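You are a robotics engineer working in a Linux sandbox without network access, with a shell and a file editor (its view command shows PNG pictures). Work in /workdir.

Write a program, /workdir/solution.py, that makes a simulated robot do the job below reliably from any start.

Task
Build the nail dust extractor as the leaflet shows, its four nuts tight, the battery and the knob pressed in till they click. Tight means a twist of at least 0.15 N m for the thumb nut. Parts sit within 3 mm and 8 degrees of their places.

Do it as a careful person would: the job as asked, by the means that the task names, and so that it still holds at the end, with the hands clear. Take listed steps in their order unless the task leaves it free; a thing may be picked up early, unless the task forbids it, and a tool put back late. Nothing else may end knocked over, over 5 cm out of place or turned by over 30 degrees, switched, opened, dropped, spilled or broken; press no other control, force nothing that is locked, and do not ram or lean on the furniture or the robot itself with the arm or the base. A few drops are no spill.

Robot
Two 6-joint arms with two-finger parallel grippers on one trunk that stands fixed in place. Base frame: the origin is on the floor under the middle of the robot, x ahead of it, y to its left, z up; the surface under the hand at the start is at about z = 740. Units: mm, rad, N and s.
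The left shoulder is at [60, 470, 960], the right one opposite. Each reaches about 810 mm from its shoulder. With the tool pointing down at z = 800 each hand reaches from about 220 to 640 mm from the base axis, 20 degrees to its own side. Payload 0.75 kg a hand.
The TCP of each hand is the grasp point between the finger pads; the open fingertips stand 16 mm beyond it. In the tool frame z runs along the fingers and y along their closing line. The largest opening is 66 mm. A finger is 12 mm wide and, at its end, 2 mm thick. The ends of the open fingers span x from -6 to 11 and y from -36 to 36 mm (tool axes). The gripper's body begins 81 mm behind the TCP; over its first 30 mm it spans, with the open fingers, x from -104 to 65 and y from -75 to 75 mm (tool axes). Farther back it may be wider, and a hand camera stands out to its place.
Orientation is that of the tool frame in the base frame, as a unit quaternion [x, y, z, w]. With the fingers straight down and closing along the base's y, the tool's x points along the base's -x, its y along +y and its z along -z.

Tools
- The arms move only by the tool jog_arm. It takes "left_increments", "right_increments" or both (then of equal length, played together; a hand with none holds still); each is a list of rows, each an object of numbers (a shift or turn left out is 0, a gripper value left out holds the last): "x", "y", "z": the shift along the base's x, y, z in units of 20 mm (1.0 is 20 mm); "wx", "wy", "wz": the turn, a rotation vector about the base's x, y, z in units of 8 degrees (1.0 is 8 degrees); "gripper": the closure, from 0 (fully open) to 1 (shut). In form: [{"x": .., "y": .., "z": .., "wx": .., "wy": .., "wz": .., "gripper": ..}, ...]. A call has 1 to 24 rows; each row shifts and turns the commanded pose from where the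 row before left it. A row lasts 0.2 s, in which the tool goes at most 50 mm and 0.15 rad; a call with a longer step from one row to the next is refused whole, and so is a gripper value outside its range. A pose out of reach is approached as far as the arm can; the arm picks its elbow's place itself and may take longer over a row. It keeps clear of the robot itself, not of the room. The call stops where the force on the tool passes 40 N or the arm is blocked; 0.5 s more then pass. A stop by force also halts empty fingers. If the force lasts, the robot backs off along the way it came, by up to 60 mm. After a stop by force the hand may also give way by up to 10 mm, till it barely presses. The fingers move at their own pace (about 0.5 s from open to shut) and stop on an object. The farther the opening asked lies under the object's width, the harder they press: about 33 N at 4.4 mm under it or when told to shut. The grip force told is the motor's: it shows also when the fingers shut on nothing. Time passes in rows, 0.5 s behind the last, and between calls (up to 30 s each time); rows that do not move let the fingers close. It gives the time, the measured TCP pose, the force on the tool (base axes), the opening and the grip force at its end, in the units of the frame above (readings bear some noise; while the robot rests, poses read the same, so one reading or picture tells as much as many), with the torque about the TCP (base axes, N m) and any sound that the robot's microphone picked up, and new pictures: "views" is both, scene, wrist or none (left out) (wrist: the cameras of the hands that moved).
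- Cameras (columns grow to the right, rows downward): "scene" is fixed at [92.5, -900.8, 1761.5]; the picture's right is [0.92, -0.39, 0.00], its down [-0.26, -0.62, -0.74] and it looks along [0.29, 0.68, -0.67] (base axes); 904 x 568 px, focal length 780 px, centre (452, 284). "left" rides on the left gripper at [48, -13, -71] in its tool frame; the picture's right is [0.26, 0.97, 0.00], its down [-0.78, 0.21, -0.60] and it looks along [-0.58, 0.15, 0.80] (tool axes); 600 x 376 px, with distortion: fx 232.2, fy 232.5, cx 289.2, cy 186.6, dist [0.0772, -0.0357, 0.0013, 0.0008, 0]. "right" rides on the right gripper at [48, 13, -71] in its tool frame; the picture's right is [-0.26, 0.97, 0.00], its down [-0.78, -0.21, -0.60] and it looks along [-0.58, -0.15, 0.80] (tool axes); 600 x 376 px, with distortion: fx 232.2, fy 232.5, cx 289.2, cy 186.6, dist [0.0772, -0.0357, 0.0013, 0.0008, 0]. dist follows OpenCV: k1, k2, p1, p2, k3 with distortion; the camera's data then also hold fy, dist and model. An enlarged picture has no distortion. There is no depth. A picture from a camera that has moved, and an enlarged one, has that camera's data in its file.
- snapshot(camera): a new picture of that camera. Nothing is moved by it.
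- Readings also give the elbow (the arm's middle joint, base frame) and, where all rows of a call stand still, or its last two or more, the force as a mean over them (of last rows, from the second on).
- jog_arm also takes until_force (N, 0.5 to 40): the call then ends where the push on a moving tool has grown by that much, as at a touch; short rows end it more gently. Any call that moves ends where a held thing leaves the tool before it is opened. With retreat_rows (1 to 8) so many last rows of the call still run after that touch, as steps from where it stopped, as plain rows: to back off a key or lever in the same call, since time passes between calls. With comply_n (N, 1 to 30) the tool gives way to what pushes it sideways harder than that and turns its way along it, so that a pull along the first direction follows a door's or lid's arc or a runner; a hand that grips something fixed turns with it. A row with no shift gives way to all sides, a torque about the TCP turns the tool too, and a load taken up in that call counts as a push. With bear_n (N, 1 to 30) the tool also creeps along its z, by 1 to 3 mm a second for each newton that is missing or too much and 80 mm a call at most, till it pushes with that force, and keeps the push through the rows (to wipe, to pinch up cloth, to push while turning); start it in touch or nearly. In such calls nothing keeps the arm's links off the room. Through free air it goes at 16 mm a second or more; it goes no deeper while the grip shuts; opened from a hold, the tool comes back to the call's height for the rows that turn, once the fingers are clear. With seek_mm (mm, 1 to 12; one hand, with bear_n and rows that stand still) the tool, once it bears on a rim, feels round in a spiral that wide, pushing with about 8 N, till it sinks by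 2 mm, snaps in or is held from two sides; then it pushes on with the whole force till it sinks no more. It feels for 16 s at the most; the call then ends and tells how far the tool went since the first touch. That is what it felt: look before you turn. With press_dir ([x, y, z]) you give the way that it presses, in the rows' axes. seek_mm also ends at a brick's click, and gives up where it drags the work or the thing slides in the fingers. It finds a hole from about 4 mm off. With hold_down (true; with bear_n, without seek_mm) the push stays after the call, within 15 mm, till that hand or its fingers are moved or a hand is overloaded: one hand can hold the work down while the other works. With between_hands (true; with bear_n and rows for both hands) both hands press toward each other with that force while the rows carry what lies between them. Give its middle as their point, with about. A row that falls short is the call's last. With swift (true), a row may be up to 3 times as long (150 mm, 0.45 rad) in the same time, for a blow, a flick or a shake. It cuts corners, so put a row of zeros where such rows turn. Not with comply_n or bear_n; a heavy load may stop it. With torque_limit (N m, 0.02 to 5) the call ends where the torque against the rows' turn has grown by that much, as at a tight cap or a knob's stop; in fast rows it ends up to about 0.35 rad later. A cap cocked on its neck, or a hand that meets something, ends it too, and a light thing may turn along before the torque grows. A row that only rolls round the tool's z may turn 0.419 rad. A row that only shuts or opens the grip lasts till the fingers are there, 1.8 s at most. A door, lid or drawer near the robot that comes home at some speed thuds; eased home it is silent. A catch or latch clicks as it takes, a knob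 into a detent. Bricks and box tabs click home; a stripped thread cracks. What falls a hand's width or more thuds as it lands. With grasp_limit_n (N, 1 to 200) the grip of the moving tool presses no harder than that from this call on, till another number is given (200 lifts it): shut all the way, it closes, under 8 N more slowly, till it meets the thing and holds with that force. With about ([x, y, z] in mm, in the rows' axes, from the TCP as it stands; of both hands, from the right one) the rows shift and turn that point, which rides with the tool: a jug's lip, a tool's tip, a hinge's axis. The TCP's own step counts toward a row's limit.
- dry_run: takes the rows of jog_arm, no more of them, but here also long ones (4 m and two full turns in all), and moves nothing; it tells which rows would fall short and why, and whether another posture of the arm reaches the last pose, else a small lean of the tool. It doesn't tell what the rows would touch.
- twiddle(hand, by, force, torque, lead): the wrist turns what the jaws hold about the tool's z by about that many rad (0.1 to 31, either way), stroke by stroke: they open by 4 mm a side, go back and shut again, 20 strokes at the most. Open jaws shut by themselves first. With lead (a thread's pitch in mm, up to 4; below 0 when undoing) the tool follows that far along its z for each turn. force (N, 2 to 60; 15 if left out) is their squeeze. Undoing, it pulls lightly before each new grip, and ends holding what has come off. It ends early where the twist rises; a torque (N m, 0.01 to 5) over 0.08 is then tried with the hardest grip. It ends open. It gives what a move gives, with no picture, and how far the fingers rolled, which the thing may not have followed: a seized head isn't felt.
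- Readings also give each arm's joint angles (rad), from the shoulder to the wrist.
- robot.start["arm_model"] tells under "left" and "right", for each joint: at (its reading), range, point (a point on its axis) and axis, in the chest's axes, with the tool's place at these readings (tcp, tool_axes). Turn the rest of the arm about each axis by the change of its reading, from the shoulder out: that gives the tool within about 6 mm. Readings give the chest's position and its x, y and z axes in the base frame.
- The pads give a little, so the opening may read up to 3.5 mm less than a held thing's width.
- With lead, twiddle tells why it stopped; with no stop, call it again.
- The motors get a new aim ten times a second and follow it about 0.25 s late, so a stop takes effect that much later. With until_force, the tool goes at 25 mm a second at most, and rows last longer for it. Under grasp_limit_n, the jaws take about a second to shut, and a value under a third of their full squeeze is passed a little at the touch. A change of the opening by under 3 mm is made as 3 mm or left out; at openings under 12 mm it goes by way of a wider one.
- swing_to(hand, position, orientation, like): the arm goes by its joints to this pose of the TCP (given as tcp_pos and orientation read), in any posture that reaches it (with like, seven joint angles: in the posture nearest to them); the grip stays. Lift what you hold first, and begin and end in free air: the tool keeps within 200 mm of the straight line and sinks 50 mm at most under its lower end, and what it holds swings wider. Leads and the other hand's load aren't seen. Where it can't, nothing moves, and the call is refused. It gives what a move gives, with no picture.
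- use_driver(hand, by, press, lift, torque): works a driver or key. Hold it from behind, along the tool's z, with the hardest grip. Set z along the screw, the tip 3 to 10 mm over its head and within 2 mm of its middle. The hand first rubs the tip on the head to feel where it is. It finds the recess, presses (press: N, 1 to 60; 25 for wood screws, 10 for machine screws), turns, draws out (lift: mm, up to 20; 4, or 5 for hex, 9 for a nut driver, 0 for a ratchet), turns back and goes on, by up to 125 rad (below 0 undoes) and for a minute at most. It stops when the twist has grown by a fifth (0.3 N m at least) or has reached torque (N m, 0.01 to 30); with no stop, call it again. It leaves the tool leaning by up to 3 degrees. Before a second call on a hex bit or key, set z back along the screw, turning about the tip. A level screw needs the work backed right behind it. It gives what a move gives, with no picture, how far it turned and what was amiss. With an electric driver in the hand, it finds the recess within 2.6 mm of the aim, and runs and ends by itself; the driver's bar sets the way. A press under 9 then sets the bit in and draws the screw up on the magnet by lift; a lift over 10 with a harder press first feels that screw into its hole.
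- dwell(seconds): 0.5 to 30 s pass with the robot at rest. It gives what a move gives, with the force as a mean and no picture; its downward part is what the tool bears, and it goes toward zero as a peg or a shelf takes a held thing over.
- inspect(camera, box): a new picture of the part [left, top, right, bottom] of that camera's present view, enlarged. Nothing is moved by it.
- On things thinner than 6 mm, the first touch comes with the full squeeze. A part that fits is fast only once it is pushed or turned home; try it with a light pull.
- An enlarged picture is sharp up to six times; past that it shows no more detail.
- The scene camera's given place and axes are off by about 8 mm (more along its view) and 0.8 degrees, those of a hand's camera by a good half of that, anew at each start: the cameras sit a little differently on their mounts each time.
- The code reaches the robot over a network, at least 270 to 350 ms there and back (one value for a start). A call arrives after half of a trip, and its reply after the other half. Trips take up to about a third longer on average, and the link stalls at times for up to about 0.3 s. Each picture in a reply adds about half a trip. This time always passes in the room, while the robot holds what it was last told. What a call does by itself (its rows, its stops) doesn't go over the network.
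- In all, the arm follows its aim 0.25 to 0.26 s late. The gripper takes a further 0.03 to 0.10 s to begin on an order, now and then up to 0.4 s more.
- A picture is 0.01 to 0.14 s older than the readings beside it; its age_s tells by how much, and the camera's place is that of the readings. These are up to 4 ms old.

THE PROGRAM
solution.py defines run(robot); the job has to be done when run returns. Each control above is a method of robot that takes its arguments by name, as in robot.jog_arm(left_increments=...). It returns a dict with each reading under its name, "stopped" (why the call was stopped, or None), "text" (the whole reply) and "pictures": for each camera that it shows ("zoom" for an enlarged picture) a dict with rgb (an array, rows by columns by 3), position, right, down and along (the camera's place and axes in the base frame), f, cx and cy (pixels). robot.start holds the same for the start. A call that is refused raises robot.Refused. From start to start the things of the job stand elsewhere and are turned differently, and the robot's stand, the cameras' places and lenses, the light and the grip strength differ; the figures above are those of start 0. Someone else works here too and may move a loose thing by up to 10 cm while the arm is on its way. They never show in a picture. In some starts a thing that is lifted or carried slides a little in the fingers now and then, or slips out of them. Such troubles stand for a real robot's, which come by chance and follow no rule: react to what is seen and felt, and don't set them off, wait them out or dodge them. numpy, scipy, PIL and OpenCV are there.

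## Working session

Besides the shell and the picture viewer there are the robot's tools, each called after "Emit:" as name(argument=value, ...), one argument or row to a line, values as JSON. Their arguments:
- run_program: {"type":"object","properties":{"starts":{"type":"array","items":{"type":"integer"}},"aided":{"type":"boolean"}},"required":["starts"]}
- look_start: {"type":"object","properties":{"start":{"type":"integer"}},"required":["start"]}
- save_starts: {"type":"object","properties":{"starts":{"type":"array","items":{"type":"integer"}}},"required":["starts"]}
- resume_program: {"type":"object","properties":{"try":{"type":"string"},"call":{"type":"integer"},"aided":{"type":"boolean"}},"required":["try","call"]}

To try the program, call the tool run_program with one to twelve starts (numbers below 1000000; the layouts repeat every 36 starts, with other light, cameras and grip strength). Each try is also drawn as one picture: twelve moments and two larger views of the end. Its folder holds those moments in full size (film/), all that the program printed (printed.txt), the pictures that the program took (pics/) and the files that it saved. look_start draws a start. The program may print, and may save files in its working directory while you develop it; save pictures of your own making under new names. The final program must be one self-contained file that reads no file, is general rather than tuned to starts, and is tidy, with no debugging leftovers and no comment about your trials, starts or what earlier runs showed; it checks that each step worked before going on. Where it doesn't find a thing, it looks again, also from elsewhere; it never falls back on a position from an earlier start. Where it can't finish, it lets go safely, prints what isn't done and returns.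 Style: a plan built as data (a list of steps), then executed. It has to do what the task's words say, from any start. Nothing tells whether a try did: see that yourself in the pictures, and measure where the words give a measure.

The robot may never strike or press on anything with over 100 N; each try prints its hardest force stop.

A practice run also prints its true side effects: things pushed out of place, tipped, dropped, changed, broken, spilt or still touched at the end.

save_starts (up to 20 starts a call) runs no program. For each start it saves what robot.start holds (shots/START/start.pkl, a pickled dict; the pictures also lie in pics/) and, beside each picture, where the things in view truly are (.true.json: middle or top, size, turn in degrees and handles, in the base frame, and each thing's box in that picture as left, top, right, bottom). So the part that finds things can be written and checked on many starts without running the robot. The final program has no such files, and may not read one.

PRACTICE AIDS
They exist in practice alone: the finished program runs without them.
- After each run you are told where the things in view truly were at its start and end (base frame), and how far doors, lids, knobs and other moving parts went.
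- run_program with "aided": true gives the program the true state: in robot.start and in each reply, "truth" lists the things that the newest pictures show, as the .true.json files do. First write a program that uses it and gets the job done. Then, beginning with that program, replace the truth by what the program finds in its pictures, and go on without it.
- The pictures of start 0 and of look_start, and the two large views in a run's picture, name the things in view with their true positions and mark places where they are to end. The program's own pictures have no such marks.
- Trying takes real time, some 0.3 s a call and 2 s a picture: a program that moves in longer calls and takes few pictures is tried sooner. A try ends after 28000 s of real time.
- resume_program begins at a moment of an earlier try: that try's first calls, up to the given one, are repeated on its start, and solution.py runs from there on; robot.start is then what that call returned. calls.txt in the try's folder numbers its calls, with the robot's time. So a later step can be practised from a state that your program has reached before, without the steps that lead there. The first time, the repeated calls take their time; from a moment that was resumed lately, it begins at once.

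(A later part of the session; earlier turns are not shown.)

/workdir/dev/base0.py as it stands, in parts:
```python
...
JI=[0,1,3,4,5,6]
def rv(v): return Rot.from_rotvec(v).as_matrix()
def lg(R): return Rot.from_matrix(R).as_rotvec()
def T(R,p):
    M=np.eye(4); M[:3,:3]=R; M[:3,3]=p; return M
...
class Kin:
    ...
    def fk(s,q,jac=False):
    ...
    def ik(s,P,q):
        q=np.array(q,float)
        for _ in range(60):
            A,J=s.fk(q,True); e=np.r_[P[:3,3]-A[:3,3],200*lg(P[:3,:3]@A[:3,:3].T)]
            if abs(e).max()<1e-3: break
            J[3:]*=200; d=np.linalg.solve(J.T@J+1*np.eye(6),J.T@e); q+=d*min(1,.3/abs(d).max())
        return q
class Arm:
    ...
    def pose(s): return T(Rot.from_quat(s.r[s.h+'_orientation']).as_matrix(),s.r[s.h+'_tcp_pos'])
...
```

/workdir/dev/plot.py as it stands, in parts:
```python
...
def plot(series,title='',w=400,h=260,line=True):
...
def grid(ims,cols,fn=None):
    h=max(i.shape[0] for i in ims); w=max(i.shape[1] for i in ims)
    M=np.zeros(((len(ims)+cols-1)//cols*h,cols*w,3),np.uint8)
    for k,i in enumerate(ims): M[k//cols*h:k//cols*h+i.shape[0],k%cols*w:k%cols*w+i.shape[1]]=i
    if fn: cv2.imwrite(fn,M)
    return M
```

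```bash
cd /workdir; cat > dev/vis0.py <<'E'
from base0 import *
def inv(A): return T(A[:3,:3].T,-A[:3,:3].T@A[:3,3])
def tf(A,X): return np.asarray(X)@A[:3,:3].T+A[:3,3]
def skew(v): return np.array([[0,-v[2],v[1]],[v[2],0,-v[0]],[-v[1],v[0],0.]])
class View:
    def __init__(s,p,fix=None):
        s.rgb=p['rgb']; s.h,s.w=s.rgb.shape[:2]
        s.pose=T(Rot.from_matrix(np.c_[p['right'],p['down'],p['along']]).as_matrix(),p['position'])
        s.f=np.array([p['f'],p.get('fy',p['f'])]); s.c=np.array([p['cx'],p['cy']])-.5
        s.dist=np.array(p['dist']) if 'dist' in p else None
        s.im=np.log(s.rgb.astype(np.float32)+12)
    def project(s,X):
        C=(X-s.pose[:3,3])@s.pose[:3,:3]; z=np.maximum(C[...,2:],1); n=C[...,:2]/z
        if s.dist is not None:
            k1,k2,p1,p2,_=s.dist; x,y=n[...,0],n[...,1]; r=np.minimum(x*x+y*y,2.2); g=1+k1*r+k2*r*r
            n=np.stack([x*g+2*p1*x*y+p2*(r+2*x*x),y*g+p1*(r+2*y*y)+2*p2*x*y],-1)
        return n*s.f+s.c
class Shape:
    def __init__(s): s.lines=[]; s.boxes=[]; s.rods=[]; s.cyl=[]
    def line(s,a,b,bright=None):
        s.lines.append((np.array(a,float),np.array(b,float),np.zeros(3) if bright is None else np.array(bright,float)))
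    def rect(s,x0,x1,y0,y1,z,pol=0):
        for a,b,n in (((x0,y0),(x0,y1),(1,0)),((x1,y0),(x1,y1),(-1,0)),((x0,y0),(x1,y0),(0,1)),((x0,y1),(x1,y1),(0,-1))):
            s.line((*a,z),(*b,z),(n[0]*pol,n[1]*pol,0))
    def samples(s,eye,step):
        P=[];D=[];B=[]
        for a,b,br in s.lines:
            L=np.linalg.norm(b-a); n=max(1,int(L/step)); t=(np.arange(n)+.5)/n
            P.append(a+t[:,None]*(b-a)); D.append(np.tile((b-a)/L,(n,1))); B.append(np.tile(br,(n,1)))
        for x,y,r,z0,z1 in s.rods:
            v=eye[:2]-[x,y]; d=np.linalg.norm(v)
            if d<r*1.5: continue
            v/=d; n=max(1,int((z1-z0)/step*2)); z=z0+(np.arange(n)+.5)/n*(z1-z0)
            for sg in (1,-1):
                w=v*r/d+sg*np.array([-v[1],v[0]])*np.sqrt(1-(r/d)**2)
                P.append(np.c_[np.tile([x,y]+r*w,(n,1)),z]); D.append(np.tile([0,0,1.],(n,1))); B.append(np.zeros((n,3)))
        return np.vstack(P),np.vstack(D),np.vstack(B)
    def hidden(s,eye,P):
        d=eye-P; d[np.abs(d)<1e-6]=1e-6; h=np.zeros(len(P),bool)
        for lo,hi in s.boxes:
            a=(np.array(lo)+.3-P)/d; b=(np.array(hi)-.3-P)/d
            t0=np.minimum(a,b).max(1); t1=np.maximum(a,b).min(1); h|=(t0<t1)&(t1>0)&(t0<1)
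        return h
HP=dict(xf=-81,xb=133,yl=82,yr=-82,yp=-134,zt=78,zp=44,xk=79,xi=-78,yi=79,px0=26,px1=97,py0=-90,py1=-126.5,pegx=106,pegy=50,pegr=4,sx=-42,sy=-108.5,sr=3,s=52.5,pr=2.5,zf=8,zb=4,zq=18,vx=-81.)
def housing(p=HP):
    g=type('g',(),p); m=Shape()
    m.line((g.xf,g.yl,g.zt),(g.xb,g.yl,g.zt)); m.line((g.xf,g.yr,g.zt),(g.xb,g.yr,g.zt),(0,1,0))
    m.line((g.xf,g.yl,g.zt),(g.xf,g.yr,g.zt)); m.line((g.xb,g.yl,g.zt),(g.xb,g.yr,g.zt))
    m.rect(g.xi,g.xk,-g.yi,g.yi,g.zt,-1)
    m.line((g.xf,g.yp,g.zp),(g.xb,g.yp,g.zp)); m.line((g.xf,g.yp,g.zp),(g.xf,g.yr,g.zp)); m.line((g.xb,g.yp,g.zp),(g.xb,g.yr,g.zp))
    m.line((g.xf,g.yr,g.zp),(g.xb,g.yr,g.zp)); m.line((g.xf,g.yr,g.zb),(g.xf,g.yr,g.zp))
    m.line((g.xf,g.yp,g.zb),(g.xb,g.yp,g.zb)); m.line((g.xf,g.yp,g.zb),(g.xf,g.yr,g.zb)); m.line((g.xf,g.yp,g.zb),(g.xf,g.yp,g.zp))
    m.line((g.xf,g.yl,g.zb),(g.xf,g.yl,g.zt))
    m.rect(g.px0,g.px1,g.py1,g.py0,g.zp,-1); m.rect(g.px0,g.px1,g.py1,g.py0,g.zq)
    m.rect(g.xi,g.xk,-g.yi,g.yi,g.zf)
    for a in (1,-1):
        for b in (1,-1): m.rods.append((a*g.s,b*g.s,g.pr,g.zf+3,85))
        m.rods.append((g.pegx,a*g.pegy,g.pegr,79,85))
    m.rods.append((g.sx,g.sy,g.sr,45,53))
    m.boxes=[((g.xf,g.yr,0),(g.xi,g.yl,g.zt)),((g.xk,g.yr,0),(g.xb,g.yl,g.zt)),((g.xf,g.yi,0),(g.xb,g.yl,g.zt)),((g.xf,g.yr,0),(g.xb,-g.yi,g.zt)),
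      ((g.xf,g.yp,0),(g.px0,g.yr,g.zp)),((g.px1,g.yp,0),(g.xb,g.yr,g.zp)),((g.xf,g.yp,0),(g.xb,g.py1,g.zp)),((g.xf,g.py0,0),(g.xb,g.yr,g.zp))]
    return m
def profiles(v,m,A,rng,step=4):
    eye=tf(inv(A),v.pose[:3,3]); P,D,B=m.samples(eye,step); idx=np.flatnonzero(~m.hidden(eye,P))
    X=tf(A,P[idx]); u=v.project(X); t=v.project(tf(A,P[idx]+.5*D[idx]))-u; l=np.linalg.norm(t,axis=1); t/=l[:,None]+1e-9; n=np.c_[-t[:,1],t[:,0]]
    pol=np.sign(((v.project(tf(A,P[idx]+.5*B[idx]))-u)*n).sum(1).round(6))
    ok=(u>3).all(1)&(u<[v.w-4,v.h-4]).all(1)&((X-v.pose[:3,3])@v.pose[:3,2]>20)
    idx,X,u,t,n,pol=[a[ok] for a in (idx,X,u,t,n,pol)]
    if len(u)<5: return None
    o=np.arange(-rng-1,rng+2); acc=0
    for k in (-3,-1.5,0,1.5,3):
        g=(u[:,None]+n[:,None]*o[None,:,None]+k*t[:,None]).astype(np.float32)
        acc=acc+cv2.remap(v.im,g[...,0],g[...,1],cv2.INTER_LINEAR,borderMode=cv2.BORDER_REPLICATE)/5
    d=acc[:,2:]-acc[:,:-2]; lum=d.mean(2); mag=np.sqrt(lum**2+2*((d-lum[...,None])**2).sum(2))
    dark=cv2.dilate((acc.mean(2)<np.log(75)).astype(np.uint8),np.ones((1,9),np.uint8))[:,1:-1]>0
    mag[dark]=0
    mag[lum*pol[:,None]<-.01]*=.15
    a,b,c=mag[:,:-2],mag[:,1:-1],mag[:,2:]; pk=(b>a)&(b>=c)
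    off=o[2:-2]+np.where(pk,.5*(a-c)/np.minimum(a-2*b+c,-1e-9),0)
    w=np.where(pk,b**2/(b**2+.06**2),0)**1.5
    keep=~dark[:,rng]
    return dict(idx=idx[keep],X=X[keep],P=P[idx][keep],u=u[keep],n=n[keep],off=off[keep],w=w[keep])
def move(A,d,c): return T(rv(d[3:])@A[:3,:3],rv(d[3:])@(A[:3,3]-c)+c+d[:3])
def fit(views,m,A0,sig,c,sched=(10,7,5,3.5,2.5,1.7,1.2,1,1),A=None):
    A=A0 if A is None else A; W=np.diag(1/np.array(sig,float)**2)
    for sg in sched:
        S=[(v,profiles(v,m,A,int(2.5*sg)+3)) for v in views]; S=[x for x in S if x[1]]
        if not S: return A,0,0,S
        Js=[]
        for v,s in S:
            J=np.stack([((v.project(tf(move(np.eye(4),e,c),s['X']))-s['u'])*s['n']).sum(1)/e.sum() for e in np.diag([.1]*3+[1e-3]*3)],1); Js.append(J)
        J=np.vstack(Js); off=np.vstack([s['off'] for v,s in S]); w=np.vstack([s['w'] for v,s in S]); d=np.zeros(6)
        Rr=A[:3,:3]@A0[:3,:3].T; e0=np.r_[A[:3,3]-(Rr@(A0[:3,3]-c)+c),lg(Rr)]
        for it in range(4):
            r=off-(J@d)[:,None]; k=w*np.exp(-.5*(r/sg)**2); ks=k.sum(1); wt=ks/(ks+.15)/sg**2*.3; mu=(k*off).sum(1)/(ks+1e-9)
            d=np.linalg.solve(J.T@(J*wt[:,None])+W,J.T@(wt*mu)-W@e0)
        A=move(A,d,c)
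    i=0
    for v,s in S: n=len(s['u']); s['mu']=mu[i:i+n]; s['wt']=(ks/(ks+.15))[i:i+n]; i+=n
    return A,k.max(1).sum(),len(k),S,J.T@(J*wt[:,None])
def draw(v,m,A,sc=1):
    im=cv2.resize(v.rgb[...,::-1],None,fx=sc,fy=sc,interpolation=cv2.INTER_CUBIC); eye=tf(inv(A),v.pose[:3,3]); P,D,B=m.samples(eye,4); P=P[~m.hidden(eye,P)]
    for u in (v.project(tf(A,P))+.5)*sc-.5:
        if np.abs(u).max()<5000: cv2.circle(im,tuple((u*16).astype(int)),10,(0,0,255),-1,cv2.LINE_AA,4)
    return im
E
cat > dev/c1.py <<'E'
import sys,time; sys.path.insert(0,'dev')
from vis0 import *; from plot import *
np.set_printoptions(suppress=True,precision=1,linewidth=200)
m=housing(); rng=np.random.default_rng(0); OUT={}
for st in (2,4,14):
    am,H,S,L=pickle.load(open(f'runs/007_start{st}/cal.pkl','rb'))
    R=rv([0,0,np.radians(H['yaw']+90)]); A0=T(R,np.r_[H['centre'][:2],740]+R@[-26,26,0]); ims=[]; res=[]
    for i,x in enumerate(L):
        v=View(x['pic']); c=np.array(x['r'][x['h']+'_tcp_pos']); best=None; sig=[10]*3+[.08]*3
        for k in range(14):
            A=move(A0,rng.normal(size=6)*sig*.5,c) if k else A0
            if k==1 and res: A=res[-1]
            o=fit([v],m,A0,sig,c,(7,5,3.5,2.5,1.7,1),A)
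            if best is None or o[1]>best[1]: best=o
        o=fit([v,View(x['zoom'])],m,A0,sig,c,(2,1.5,1,1),best[0]); A=o[0]; res.append(A)
        E=A0@inv(A); x['A']=A; x['score']=o[1]/o[2]; x['info']=o[4]
        print(st,i,x['h'][0],round(o[1]/o[2],2),o[2],tf(E,c)-c,np.degrees(lg(E[:3,:3])))
        ims.append(draw(v,m,A))
    grid(ims[::5],3,f'out/m{st}.png'); OUT[st]=(am,A0,L)
pickle.dump(OUT,open('out/c1.pkl','wb'))
E
time python3 dev/c1.py > out/log.txt; awk 'NR%3==0' out/log.txt
```

```text
2 2 l 0.62 918 [0.9 1.4 9.5] [ 0.9 -0.2  0.1]
2 5 l 0.67 1204 [ 1.3  2.2 10. ] [0.7 0.3 0.5]
2 8 l 0.66 1058 [-0.5  0.9 10. ] [ 1.  -0.2  0.4]
2 11 l 0.67 1037 [ 1.1  1.7 10.1] [0.7 0.4 0.4]
2 14 l 0.64 894 [-0.3  1.  10. ] [0.7 0.4 0.4]
2 17 l 0.6 1071 [1.1 0.1 9.7] [ 1.3 -0.2  0.3]
2 20 l 0.6 822 [0.6 0.2 9.6] [ 1.2 -0.3  0.4]
2 23 l 0.63 691 [1.1 1.3 9.4] [ 1.  -0.   0.2]
2 26 l 0.58 1063 [ 2.8 -0.3  8.5] [ 1.4 -0.   0.2]
4 0 l 0.58 1118 [-0.3 -1.3  2.5] [-1.  -0.2  1.7]
4 3 l 0.58 696 [ 0.3 -0.1  3.1] [-1.  -0.2  1.6]
4 6 l 0.67 1250 [-0.5 -0.6  2. ] [-0.9 -0.2  1.8]
4 9 l 0.57 806 [-0.5 -1.1  1.9] [-0.3 -0.2  2.3]
4 12 l 0.57 626 [-0.2 -1.   2.3] [-0.6 -0.3  2. ]
4 15 l 0.6 1212 [-0.7 -1.6  2.7] [-0.6 -0.3  1.8]
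4 18 l 0.62 1318 [-0.5 -1.4  3.2] [-0.9 -0.1  1.9]
4 21 l 0.65 1007 [-0.7 -2.4  0.9] [-0.4 -0.2  2. ]
4 24 l 0.61 1061 [ 0.2 -0.9  2.6] [-0.3  0.1  2.1]
4 27 l 0.62 646 [-0.3 -0.2  2.5] [-0.8 -0.2  2. ]
4 30 r 0.55 1316 [ 0.9 -5.6  2.4] [-4.1 -3.6  2.9]
4 33 r 0.55 1198 [-0.2 -4.9  5.1] [-3.9 -3.6  3.1]
4 36 r 0.56 1277 [ -3.  -10.6   2.9] [-3.6 -3.7  2.4]
4 39 r 0.63 1038 [-1.6 -2.4  4.5] [-3.9 -3.7  3.1]
4 42 r 0.58 1054 [-0.8 -2.2  4.8] [-3.9 -3.7  3.2]
4 45 r 0.57 1179 [ 0.3 -3.8  4.6] [-3.6 -3.2  2.8]
14 1 l 0.55 865 [0.6 5.5 3.9] [ 2.1 -1.3  2.8]
14 4 l 0.49 1524 [-7.3  2.7  3.5] [ 1.9 -0.9  3.2]
14 7 l 0.48 1100 [-5.2  5.1  4.3] [ 1.7 -1.1  2.9]
14 10 l 0.55 842 [-0.9  5.8  3.4] [ 2.  -1.2  2.8]
14 13 l 0.51 1106 [-9.2  1.8  3.8] [ 1.2 -1.4  2.9]
14 16 l 0.51 970 [-3.2  5.4  3.7] [ 1.6 -0.9  2.7]
14 19 l 0.5 1078 [-2.3  5.3  4.6] [ 2.1 -0.8  2.8]
14 22 l 0.52 1340 [-3.4  5.4  4.6] [ 1.2 -1.1  2.9]
14 25 l 0.54 994 [1.1 5.5 3.7] [ 1.9 -1.1  2.9]
14 28 r 0.65 1489 [-2.5  3.2 -0.2] [ 1.8  0.4 -2.8]
14 31 r 0.61 942 [-3.8  0.7 -1.9] [ 1.7 -0.1 -3. ]
14 34 r 0.59 1165 [-1.7  2.7 -1.5] [ 1.7  0.2 -2.7]
14 37 r 0.6 1045 [-3.4  0.2 -1.4] [ 1.8 -0.1 -2.7]
14 40 r 0.59 1015 [-3.1 -0.2 -1.7] [ 1.8 -0.1 -2.8]
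14 43 r 0.58 889 [-2.3  3.1 -2.6] [ 1.9 -0.5 -2.7]
14 46 r 0.51 1023 [-2.7  0.5 -2.4] [ 1.9 -0.  -2.7]
14 49 r 0.62 1479 [-3.3  0.3 -2. ] [ 1.9  0.  -2.7]
14 52 r 0.63 924 [-2.9  2.4 -1.6] [ 1.8 -0.1 -3. ]
14 55 r 0.61 816 [-0.6  2.6 -2.5] [ 2.  -0.1 -2.7]
real	1m44.442s
user	1m43.118s
sys	0m0.626s
```

View /workdir/out/m2.png

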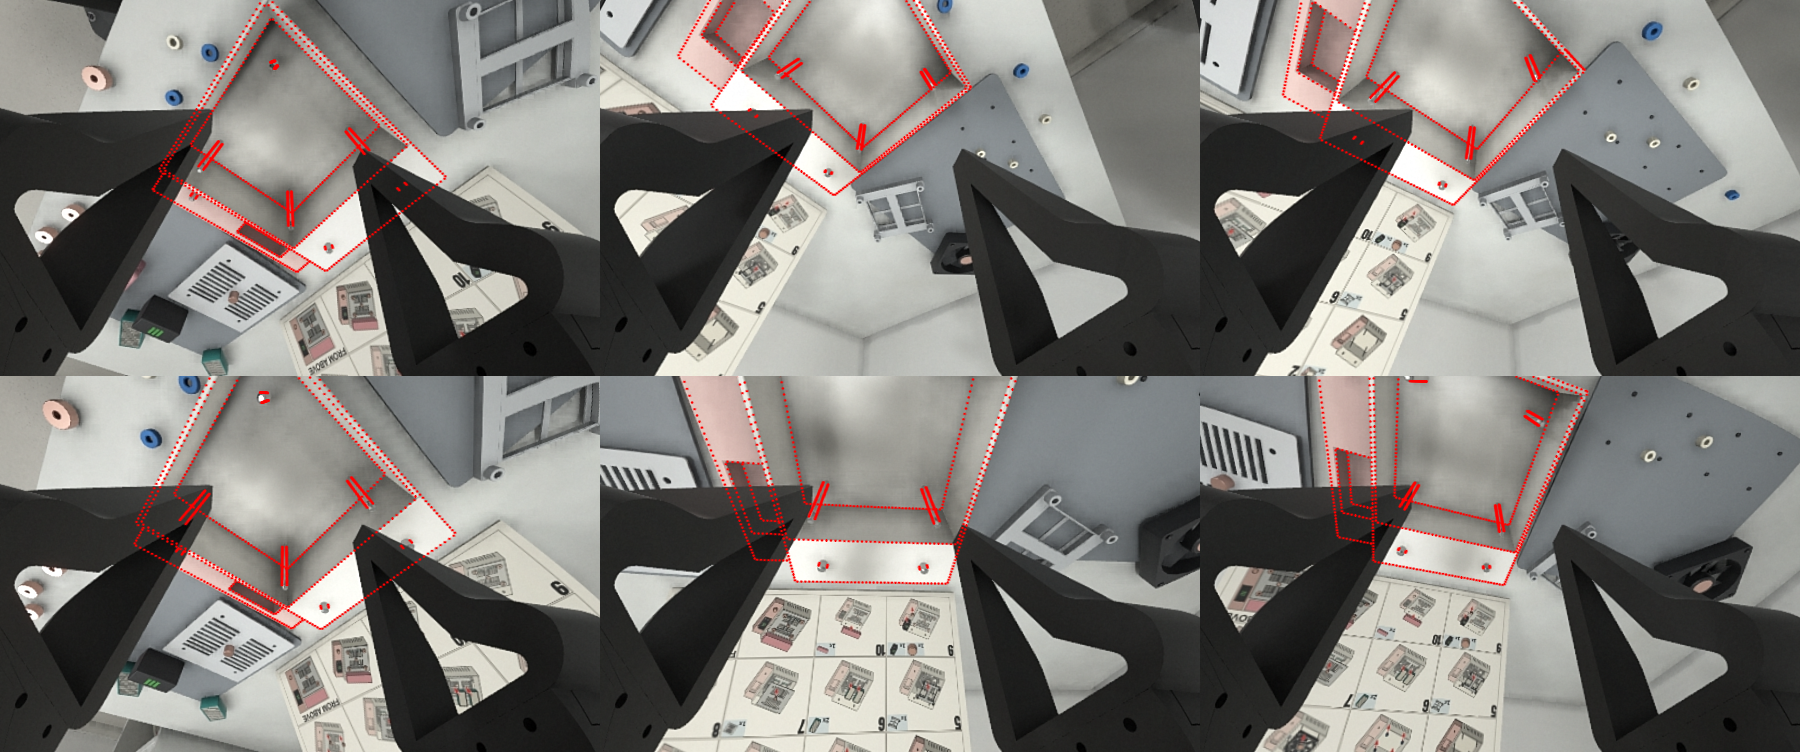

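```bash
cd /workdir; cat > dev/c2.py <<'E'
import sys,time; sys.path.insert(0,'dev')
from vis0 import *; from plot import *
np.set_printoptions(suppress=True,precision=2,linewidth=200)
OUT=pickle.load(open('out/c1.pkl','rb')); p=dict(HP); keys=[k for k in p if k not in('vx','zt','s')]
for it in range(4):
    m=housing(p); ms=[housing({**p,k:p[k]+.002}) for k in keys]; Hs=np.eye(len(keys))*.5; g=np.zeros(len(keys))
    for st,(am,A0,L) in OUT.items():
        for x in L:
            V=[View(x['pic']),View(x['zoom'])]; c=np.array(x['r'][x['h']+'_tcp_pos'])
            o=fit(V,m,A0,[10]*3+[.08]*3,c,(2,1.5,1,1) ,x['A']); A=x['A']=o[0]; x['info']=o[4]; JJ=[];rr=[];ww=[]
            for v,s in o[3]:
                eye=tf(inv(A),v.pose[:3,3]); P0=m.samples(eye,4)[0]
                if s['idx'].max()>=len(P0): continue
                u0=v.project(tf(A,P0[s['idx']])); good=np.linalg.norm(P0[s['idx']]-s['P'],axis=1)<.3
                J=[((v.project(tf(move(A,e,c),P0[s['idx']]))-u0)*s['n']).sum(1)/e.sum() for e in np.diag([.1]*3+[1e-3]*3)]
                for mm in ms:
                    P1=mm.samples(eye,4)[0]
                    J.append(((v.project(tf(A,P1[s['idx']]))-u0)*s['n']).sum(1)/.002 if len(P1)==len(P0) else 0*J[0])
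                JJ.append(np.array(J).T); rr.append(s['mu']-((u0-s['u'])*s['n']).sum(1)); ww.append(s['wt']*good)
            if not JJ: continue
            J=np.vstack(JJ); r=np.concatenate(rr); w=np.concatenate(ww); Hh=J.T@(J*w[:,None]); gg=J.T@(w*r)
            K=Hh[6:,:6]@np.linalg.inv(Hh[:6,:6]+1e-3*np.eye(6)); Hs+=Hh[6:,6:]-K@Hh[:6,6:]; g+=gg[6:]-K@gg[:6]
    d=np.linalg.solve(Hs,g)
    for k,e in zip(keys,d): p[k]=round(float(p[k]+e*1.3),2)+.0031
    print({k:round(v,2) for k,v in p.items()})
pickle.dump(OUT,open('out/c2.pkl','wb'))
E
time python3 dev/c2.py
```

```text
{'xf': -81.74, 'xb': 132.39, 'yl': 82.05, 'yr': -82.0, 'yp': -134.0, 'zt': 78, 'zp': 45.75, 'xk': 78.51, 'xi': -78.19, 'yi': 78.52, 'px0': 25.24, 'px1': 94.96, 'py0': -90.4, 'py1': -126.2, 'pegx': 105.1, 'pegy': 50.02, 'pegr': 3.75, 'sx': -41.96, 'sy': -108.21, 'sr': 2.89, 's': 52.5, 'pr': 2.36, 'zf': 8.0, 'zb': 4.0, 'zq': 20.08, 'vx': -81.0}
{'xf': -81.86, 'xb': 132.01, 'yl': 81.88, 'yr': -81.89, 'yp': -134.0, 'zt': 78, 'zp': 46.58, 'xk': 78.04, 'xi': -78.21, 'yi': 78.18, 'px0': 24.97, 'px1': 93.67, 'py0': -90.52, 'py1': -125.41, 'pegx': 105.03, 'pegy': 49.98, 'pegr': 3.76, 'sx': -41.99, 'sy': -107.9, 'sr': 2.86, 's': 52.5, 'pr': 2.34, 'zf': 8.9, 'zb': 4.86, 'zq': 21.83, 'vx': -81.0}
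{'xf': -81.88, 'xb': 132.09, 'yl': 81.88, 'yr': -81.94, 'yp': -134.17, 'zt': 78, 'zp': 46.35, 'xk': 78.08, 'xi': -78.23, 'yi': 78.2, 'px0': 25.07, 'px1': 93.79, 'py0': -90.59, 'py1': -125.18, 'pegx': 105.05, 'pegy': 50.0, 'pegr': 3.77, 'sx': -41.95, 'sy': -108.0, 'sr': 2.85, 's': 52.5, 'pr': 2.34, 'zf': 8.81, 'zb': 5.91, 'zq': 22.01, 'vx': -81.0}
{'xf': -81.88, 'xb': 132.1, 'yl': 81.89, 'yr': -81.94, 'yp': -134.16, 'zt': 78, 'zp': 46.36, 'xk': 78.09, 'xi': -78.24, 'yi': 78.2, 'px0': 25.07, 'px1': 93.8, 'py0': -90.58, 'py1': -125.22, 'pegx': 105.06, 'pegy': 50.0, 'pegr': 3.77, 'sx': -41.95, 'sy': -108.01, 'sr': 2.85, 's': 52.5, 'pr': 2.34, 'zf': 8.82, 'zb': 6.47, 'zq': 21.92, 'vx': -81.0}
real	0m44.736s
user	0m58.548s
sys	0m0.632s
```

```bash
cd /workdir
sed -i 's/^HP=.*/HP=dict(xf=-81.9,xb=132.1,yl=81.9,yr=-81.9,yp=-134.1,zt=78,zp=46.4,xk=78.1,xi=-78.2,yi=78.2,px0=25.1,px1=93.8,py0=-90.6,py1=-125.2,pegx=105,pegy=50,pegr=3.8,sx=-42,sy=-108,sr=2.85,s=52.5,pr=2.35,zf=8.8,zb=6.5,zq=22,vx=-81.)/' dev/vis0.py
cat > dev/c3.py <<'E'
import sys,time; sys.path.insert(0,'dev')
from vis0 import *; from plot import *
from scipy.optimize import least_squares
np.set_printoptions(suppress=True,precision=2,linewidth=220)
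OUT=pickle.load(open('out/c2.pkl','rb'))
def se(d): return T(rv(d[3:]),d[:3])
for st,(am,A0,L0) in OUT.items():
  for h in ('left','right'):
    L=[x for x in L0 if x['h']==h]
    if len(L)<10: continue
    k=Kin(am[h],np.array([0,0,960.])); D=[]
    for x in L:
        r=x['r']; tool=T(Rot.from_quat(r[h+'_orientation']).as_matrix(),r[h+'_tcp_pos']); cam=View(x['pic']).pose
        D.append([inv(tool)@cam,cam,x,np.array(r[h+'_joint angles'])[JI]])
    Mt=T(Rot.from_matrix(np.array([d[0][:3,:3] for d in D])).mean().as_matrix(),np.median([d[0][:3,3] for d in D],0))
    for d in D:
        d[3]=k.ik(d[1]@inv(Mt),d[3]); A,J=k.fk(d[3],True)
        q=d[3]; el=k.pt[2]; 
        d.append(np.sign(d[3]-d[2]['qp'])); 
        w=A[:3,3]-200*A[:3,2]; Jw=J[2]+np.cross(J[3:].T,w-A[:3,3])[:,2]; d.append(Jw/500)
    def res(v,mode,raw=False):
        out=[]
        for _,cam,x,q,sg,g in D:
            qq=q+v[:6]/1000
            if 's' in mode: qq=qq+v[18:24]/1000*g
            if 'b' in mode: qq=qq+v[24:30]/1000*sg
            if 'g' in mode: qq=qq+v[30:36]/1000*(q-D[0][3])
            P=k.fk(qq); tcp=P[:3,3]
            if 'w' in mode: P=move(P,np.r_[v[12:15],v[15:18]/1000],A0[:3,3])
            C=P@Mt@se(np.r_[v[6:9],v[9:12]/1000])
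            Apred=cam@inv(C)@A0@se(np.r_[v[36:39],0,0,v[39]/1000]); c=np.array(x['r'][h+'_tcp_pos'])
            E=Apred@inv(x['A']); e=np.r_[tf(E,c)-c,lg(E[:3,:3])]
            out.append(e*[1,1,1,57.3,57.3,57.3] if raw else e/[.3,.3,.4,.003,.003,.002])
        if raw: return np.array(out)
        return np.r_[np.ravel(out),v/np.r_[[50]*6,[5]*3,[10]*3,[10]*3,[50]*3,[30]*6,[10]*6,[30]*6,.5,.5,3,5]]
    for mode in ('','w','s','b','sb','wsb','wsbg'):
        s=least_squares(res,np.zeros(40),args=(mode,),loss='soft_l1'); e=res(s.x,mode,True)
        print(st,h,mode.ljust(4),np.median(np.abs(e),0)*1.48,'off',s.x[:6].round(),'mnt',s.x[6:12].round(1), ('w '+str(s.x[12:18].round()) if 'w' in mode else ''),('s '+str(s.x[18:24].round()) if 's' in mode else ''),('b '+str(s.x[24:30].round(1)) if 'b' in mode else ''),s.x[38].round(1))
E
time python3 dev/c3.py
```

```text
2 left      [0.2  0.22 0.12 0.06 0.05 0.05] off [  6.   2.  -4. -14.   4.   7.] mnt [ 0.4  7.1 -5.7  2.   4.9  2.9]    0.3
2 left w    [0.25 0.19 0.15 0.06 0.05 0.05] off [  4.   3.  -6. -11.   3.   6.] mnt [ 0.4  7.2 -5.7  2.4  4.8  3. ] w [-2.  1. -1.  3. -1.  1.]   0.0
2 left s    [0.2  0.22 0.12 0.06 0.05 0.05] off [  6.   1.  -2. -14.   4.   7.] mnt [ 0.4  7.1 -5.7  2.   4.9  2.9]  s [-0. -1.  2. -0.  0. -0.]  0.4
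2 left b    [0.17 0.23 0.14 0.06 0.06 0.05] off [  6.   2.  -4. -14.   5.   7.] mnt [ 0.4  6.9 -5.4  2.1  4.9  3. ]   b [ 0.1  0.1  0.1 -0.1 -0.3 -0.3] 0.4
2 left sb   [0.18 0.23 0.14 0.06 0.06 0.05] off [  6.   0.  -3. -14.   5.   7.] mnt [ 0.4  6.9 -5.4  2.1  4.9  3. ]  s [ 0. -1.  2. -0.  0.  0.] b [ 0.1  0.1  0.1 -0.2 -0.3 -0.3] 0.4
2 left wsb  [0.22 0.16 0.14 0.05 0.05 0.05] off [  4.   5.  -6. -11.   4.   6.] mnt [ 0.4  7.1 -5.5  2.5  4.9  3. ] w [-1.  1. -0.  3. -1.  1.] s [-0.  2.  1. -0.  0.  0.] b [ 0.   0.2  0.2 -0.1 -0.2 -0.2] 0.0
2 left wsbg [0.17 0.15 0.14 0.06 0.05 0.04] off [  4.   3.  -7. -12.   4.   6.] mnt [ 0.4  7.1 -5.6  2.5  4.9  3. ] w [-2.  1. -1.  4.  0.  1.] s [-0.  1.  0.  0.  0. -0.] b [ 0.1  0.1  0.2 -0.2 -0.1 -0. ] 0.1
4 left      [0.26 0.32 0.09 0.09 0.05 0.05] off [ -2.  -6.   8.  11. -12.  29.] mnt [ 0.5 -0.1 -0.4 -6.7 -1.3 -2.4]    -0.4
4 left w    [0.25 0.29 0.09 0.08 0.05 0.04] off [ -1.  -3.   7.  10. -13.  29.] mnt [ 0.5 -0.1 -0.3 -6.5 -1.  -2.2] w [-1.  1.  1. -1.  0.  1.]   -0.1
4 left s    [0.23 0.31 0.08 0.09 0.06 0.05] off [ -2. -12.  14.  11. -11.  29.] mnt [ 0.5 -0.2 -0.3 -6.7 -1.3 -2.4]  s [-0. -5.  9.  0. -0. -0.]  0.0
4 left b    [0.24 0.29 0.12 0.09 0.06 0.05] off [ -2.  -6.   8.  11. -11.  28.] mnt [ 0.5 -0.2 -0.3 -6.7 -1.3 -2.4]   b [-0.1  0.1 -0.1  0.  -0.2 -0.3] -0.2
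4 left sb   [0.23 0.28 0.13 0.08 0.06 0.05] off [ -2. -11.  16.  11. -11.  28.] mnt [ 0.5 -0.2 -0.3 -6.6 -1.3 -2.4]  s [-0. -4. 13.  0. -0. -0.] b [-0.1  0.  -0.2  0.  -0.2 -0.3] 0.1
4 left wsb  [0.23 0.28 0.13 0.09 0.05 0.05] off [ -2.  -6.  13.  10. -12.  29.] mnt [ 0.5 -0.1 -0.3 -6.4 -1.  -2.2] w [-1.  1.  0. -0.  1.  1.] s [ 0. -1. 10.  0.  0.  0.] b [-0.1  0.1 -0.1  0.  -0.2 -0.2] -0.0
4 left wsbg [0.23 0.27 0.11 0.09 0.06 0.05] off [ -2.  -7.  13.  10. -13.  29.] mnt [ 0.4  0.  -0.5 -6.4 -1.  -2.2] w [-1.  1.  0.  0.  1.  1.] s [-0. -1. 11.  0. -0. -0.] b [-0.   0.1 -0.1  0.1 -0.2 -0.2] -0.0
4 right      [0.5  0.43 0.34 0.11 0.08 0.17] off [ 25.  40. -64. -91.  48. -35.] mnt [-0.  -0.2 -5.   0.5 -0.9 -2.1]    -4.4
4 right w    [0.48 0.27 0.38 0.07 0.08 0.15] off [ 26.  23. -55. -95.  47. -38.] mnt [-0.1 -0.6 -4.6 -0.6 -0.8 -2.1] w [-1.  1. -3. -5. 10. -2.]   0.2
4 right s    [0.51 0.43 0.28 0.12 0.08 0.17] off [ 26.  64. -24. -91.  47. -35.] mnt [-0.1 -0.2 -5.   0.5 -0.8 -2. ]  s [ 0. 18. 70.  0. -0. -0.]  -5.7
4 right b    [0.46 0.3  0.33 0.08 0.12 0.14] off [ 26.  42. -66. -91.  48. -33.] mnt [ 0.   0.1 -5.3  0.9 -0.8 -2. ]   b [ 0.3 -0.4 -0.3  0.9 -0.2  0.8] -4.5
4 right sb   [0.47 0.31 0.2  0.09 0.12 0.15] off [ 26.  61. -24. -91.  48. -33.] mnt [ 0.   0.1 -5.3  0.9 -0.8 -2. ]  s [ 0. 14. 74. -0.  0. -0.] b [ 0.3 -0.2 -0.1  0.9 -0.2  0.8] -5.3
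4 right wsb  [0.44 0.32 0.19 0.07 0.11 0.12] off [ 27.  40. -22. -96.  46. -33.] mnt [-0.  -0.6 -4.7 -0.2 -0.7 -2. ] w [-2. -1. -4. -9. 13.  1.] s [-0. 14. 62.  0. -0.  0.] b [ 0.3 -0.3 -0.2  0.9 -0.2  0.8] 0.3
4 right wsbg [0.41 0.32 0.19 0.09 0.1  0.14] off [ 27.  47. -24. -97.  43. -35.] mnt [ 0.  -1.  -4.1 -0.2 -0.6 -1.9] w [-2. -0. -2. -7. 12.  0.] s [ 0. 21. 49.  0.  0. -0.] b [ 0.2 -0.3 -0.2  1.  -0.6  0.7] 0.2
14 left      [0.3  0.25 0.15 0.08 0.11 0.04] off [ 16.   6.  -9. -36.  10.  63.] mnt [ 6.1 -1.6 -4.2  2.2 -0.9 -3.9]    -1.2
14 left w    [0.24 0.27 0.16 0.08 0.1  0.05] off [ 16.  -1. -10. -39.  10.  62.] mnt [ 6.1 -1.9 -3.9  2.1 -0.8 -3.8] w [-2.  1. -3.  4.  8.  2.]   0.2
14 left s    [0.3  0.25 0.15 0.08 0.11 0.04] off [ 16.   5.  -9. -36.  10.  63.] mnt [ 6.1 -1.6 -4.2  2.2 -0.9 -3.8]  s [ 0. -1. -0. -0. -0.  0.]  -1.2
14 left b    [0.25 0.2  0.13 0.09 0.11 0.05] off [ 16.   6. -10. -36.  11.  63.] mnt [ 6.1 -1.7 -4.1  2.1 -0.9 -3.8]   b [-0.  -0.   0.2  0.  -0.1  0. ] -1.3
14 left sb   [0.26 0.21 0.12 0.09 0.11 0.05] off [ 16.   4.  -9. -36.  11.  63.] mnt [ 6.1 -1.7 -4.1  2.1 -0.9 -3.8]  s [ 0. -2.  2. -0. -0.  0.] b [-0.  -0.1  0.2  0.  -0.1  0. ] -1.2
14 left wsb  [0.19 0.25 0.14 0.08 0.11 0.05] off [ 16.  -2. -10. -39.  11.  62.] mnt [ 6.1 -2.  -3.8  2.  -0.8 -3.7] w [-3.  1. -3.  5.  8.  2.] s [-0. -1.  3. -0.  0. -0.] b [-0.1 -0.   0.2 -0.  -0.1 -0. ] 0.3
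14 left wsbg [0.16 0.15 0.13 0.07 0.08 0.06] off [ 16.  -7.  -9. -39.   9.  62.] mnt [ 6.2 -1.5 -4.4  2.1 -0.8 -3.7] w [-3.  2. -5.  8. 10.  2.] s [-0. -3.  3. -0.  0.  0.] b [ 0.1 -0.   0.2 -0.  -0.2  0.2] 0.4
14 right      [0.19 0.25 0.19 0.1  0.06 0.07] off [ -3.  -3.   6.  17. -18.  44.] mnt [ 2.2 -3.2  0.6 -0.9 -0.   1.1]    -1.7
14 right w    [0.17 0.21 0.17 0.09 0.07 0.06] off [ -3.   3.   3.  17. -20.  45.] mnt [ 2.3 -3.2  0.6 -0.6 -0.3  0.9] w [-1. -2.  4.  2. -1. -0.]   -0.3
14 right s    [0.2  0.25 0.11 0.11 0.06 0.07] off [ -3. -11.   4.  17. -18.  44.] mnt [ 2.2 -3.3  0.7 -0.9  0.   1.2]  s [ 0. -6. -6.  0. -0.  0.]  -1.3
14 right b    [0.2  0.22 0.16 0.1  0.06 0.07] off [ -3.  -4.   7.  17. -18.  44.] mnt [ 2.2 -3.3  0.7 -0.9 -0.   1.1]   b [ 0.   0.1 -0.1 -0.  -0.  -0. ] -1.5
14 right sb   [0.21 0.22 0.14 0.11 0.06 0.07] off [ -3. -10.   4.  17. -18.  44.] mnt [ 2.2 -3.3  0.7 -0.9  0.   1.2]  s [ 0. -5. -6.  0. -0. -0.] b [ 0.1  0.  -0.1 -0.  -0.  -0. ] -1.3
14 right wsb  [0.2  0.21 0.14 0.09 0.07 0.06] off [ -3.   2.   1.  17. -20.  45.] mnt [ 2.3 -3.2  0.7 -0.6 -0.3  0.9] w [-1. -1.  4.  3. -1.  0.] s [ 0. -1. -4.  0. -0.  0.] b [ 0.   0.  -0.  -0.1 -0.1 -0.1] -0.4
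14 right wsbg [0.17 0.21 0.15 0.08 0.07 0.06] off [ -3.   1.   1.  17. -18.  45.] mnt [ 2.3 -3.5  1.  -0.6 -0.4  0.8] w [-0. -1.  5.  4. -3.  0.] s [ 0. -4. -4.  0. -0.  0.] b [-0.   0.  -0.  -0.1  0.  -0. ] -0.4
real	2m32.023s
user	3m45.674s
sys	0m0.248s
```

```bash
cd /workdir
cat > dev/f3.py <<'E'
import sys; sys.path.insert(0,'dev')
from vis0 import *; from plot import *
np.set_printoptions(suppress=True,precision=1,linewidth=220)
OUT=pickle.load(open('out/c2.pkl','rb')); S=[[] for _ in range(6)]; S2=[[] for _ in range(6)]
for st,(am,A0,L0) in OUT.items():
  for h in ('left','right'):
    L=[x for x in L0 if x['h']==h]
    if len(L)<10: continue
    k=Kin(am[h],np.array([0,0,960.])); q=np.array([np.array(x['r'][h+'_joint angles'])[JI] for x in L]); qc=np.array([x['qc'] for x in L]); qp=np.array([x['qp'] for x in L])
    for j in range(6): S[j].append((np.clip(1000*(q-qp)[:,j],-300,300),1000*(qc-q)[:,j]))
grid([plot(s,f'j{j} cmd-meas vs travel',line=False) for j,s in enumerate(S)],3,'out/m.png')
E
python3 dev/f3.py
```

```text
(no output)
```

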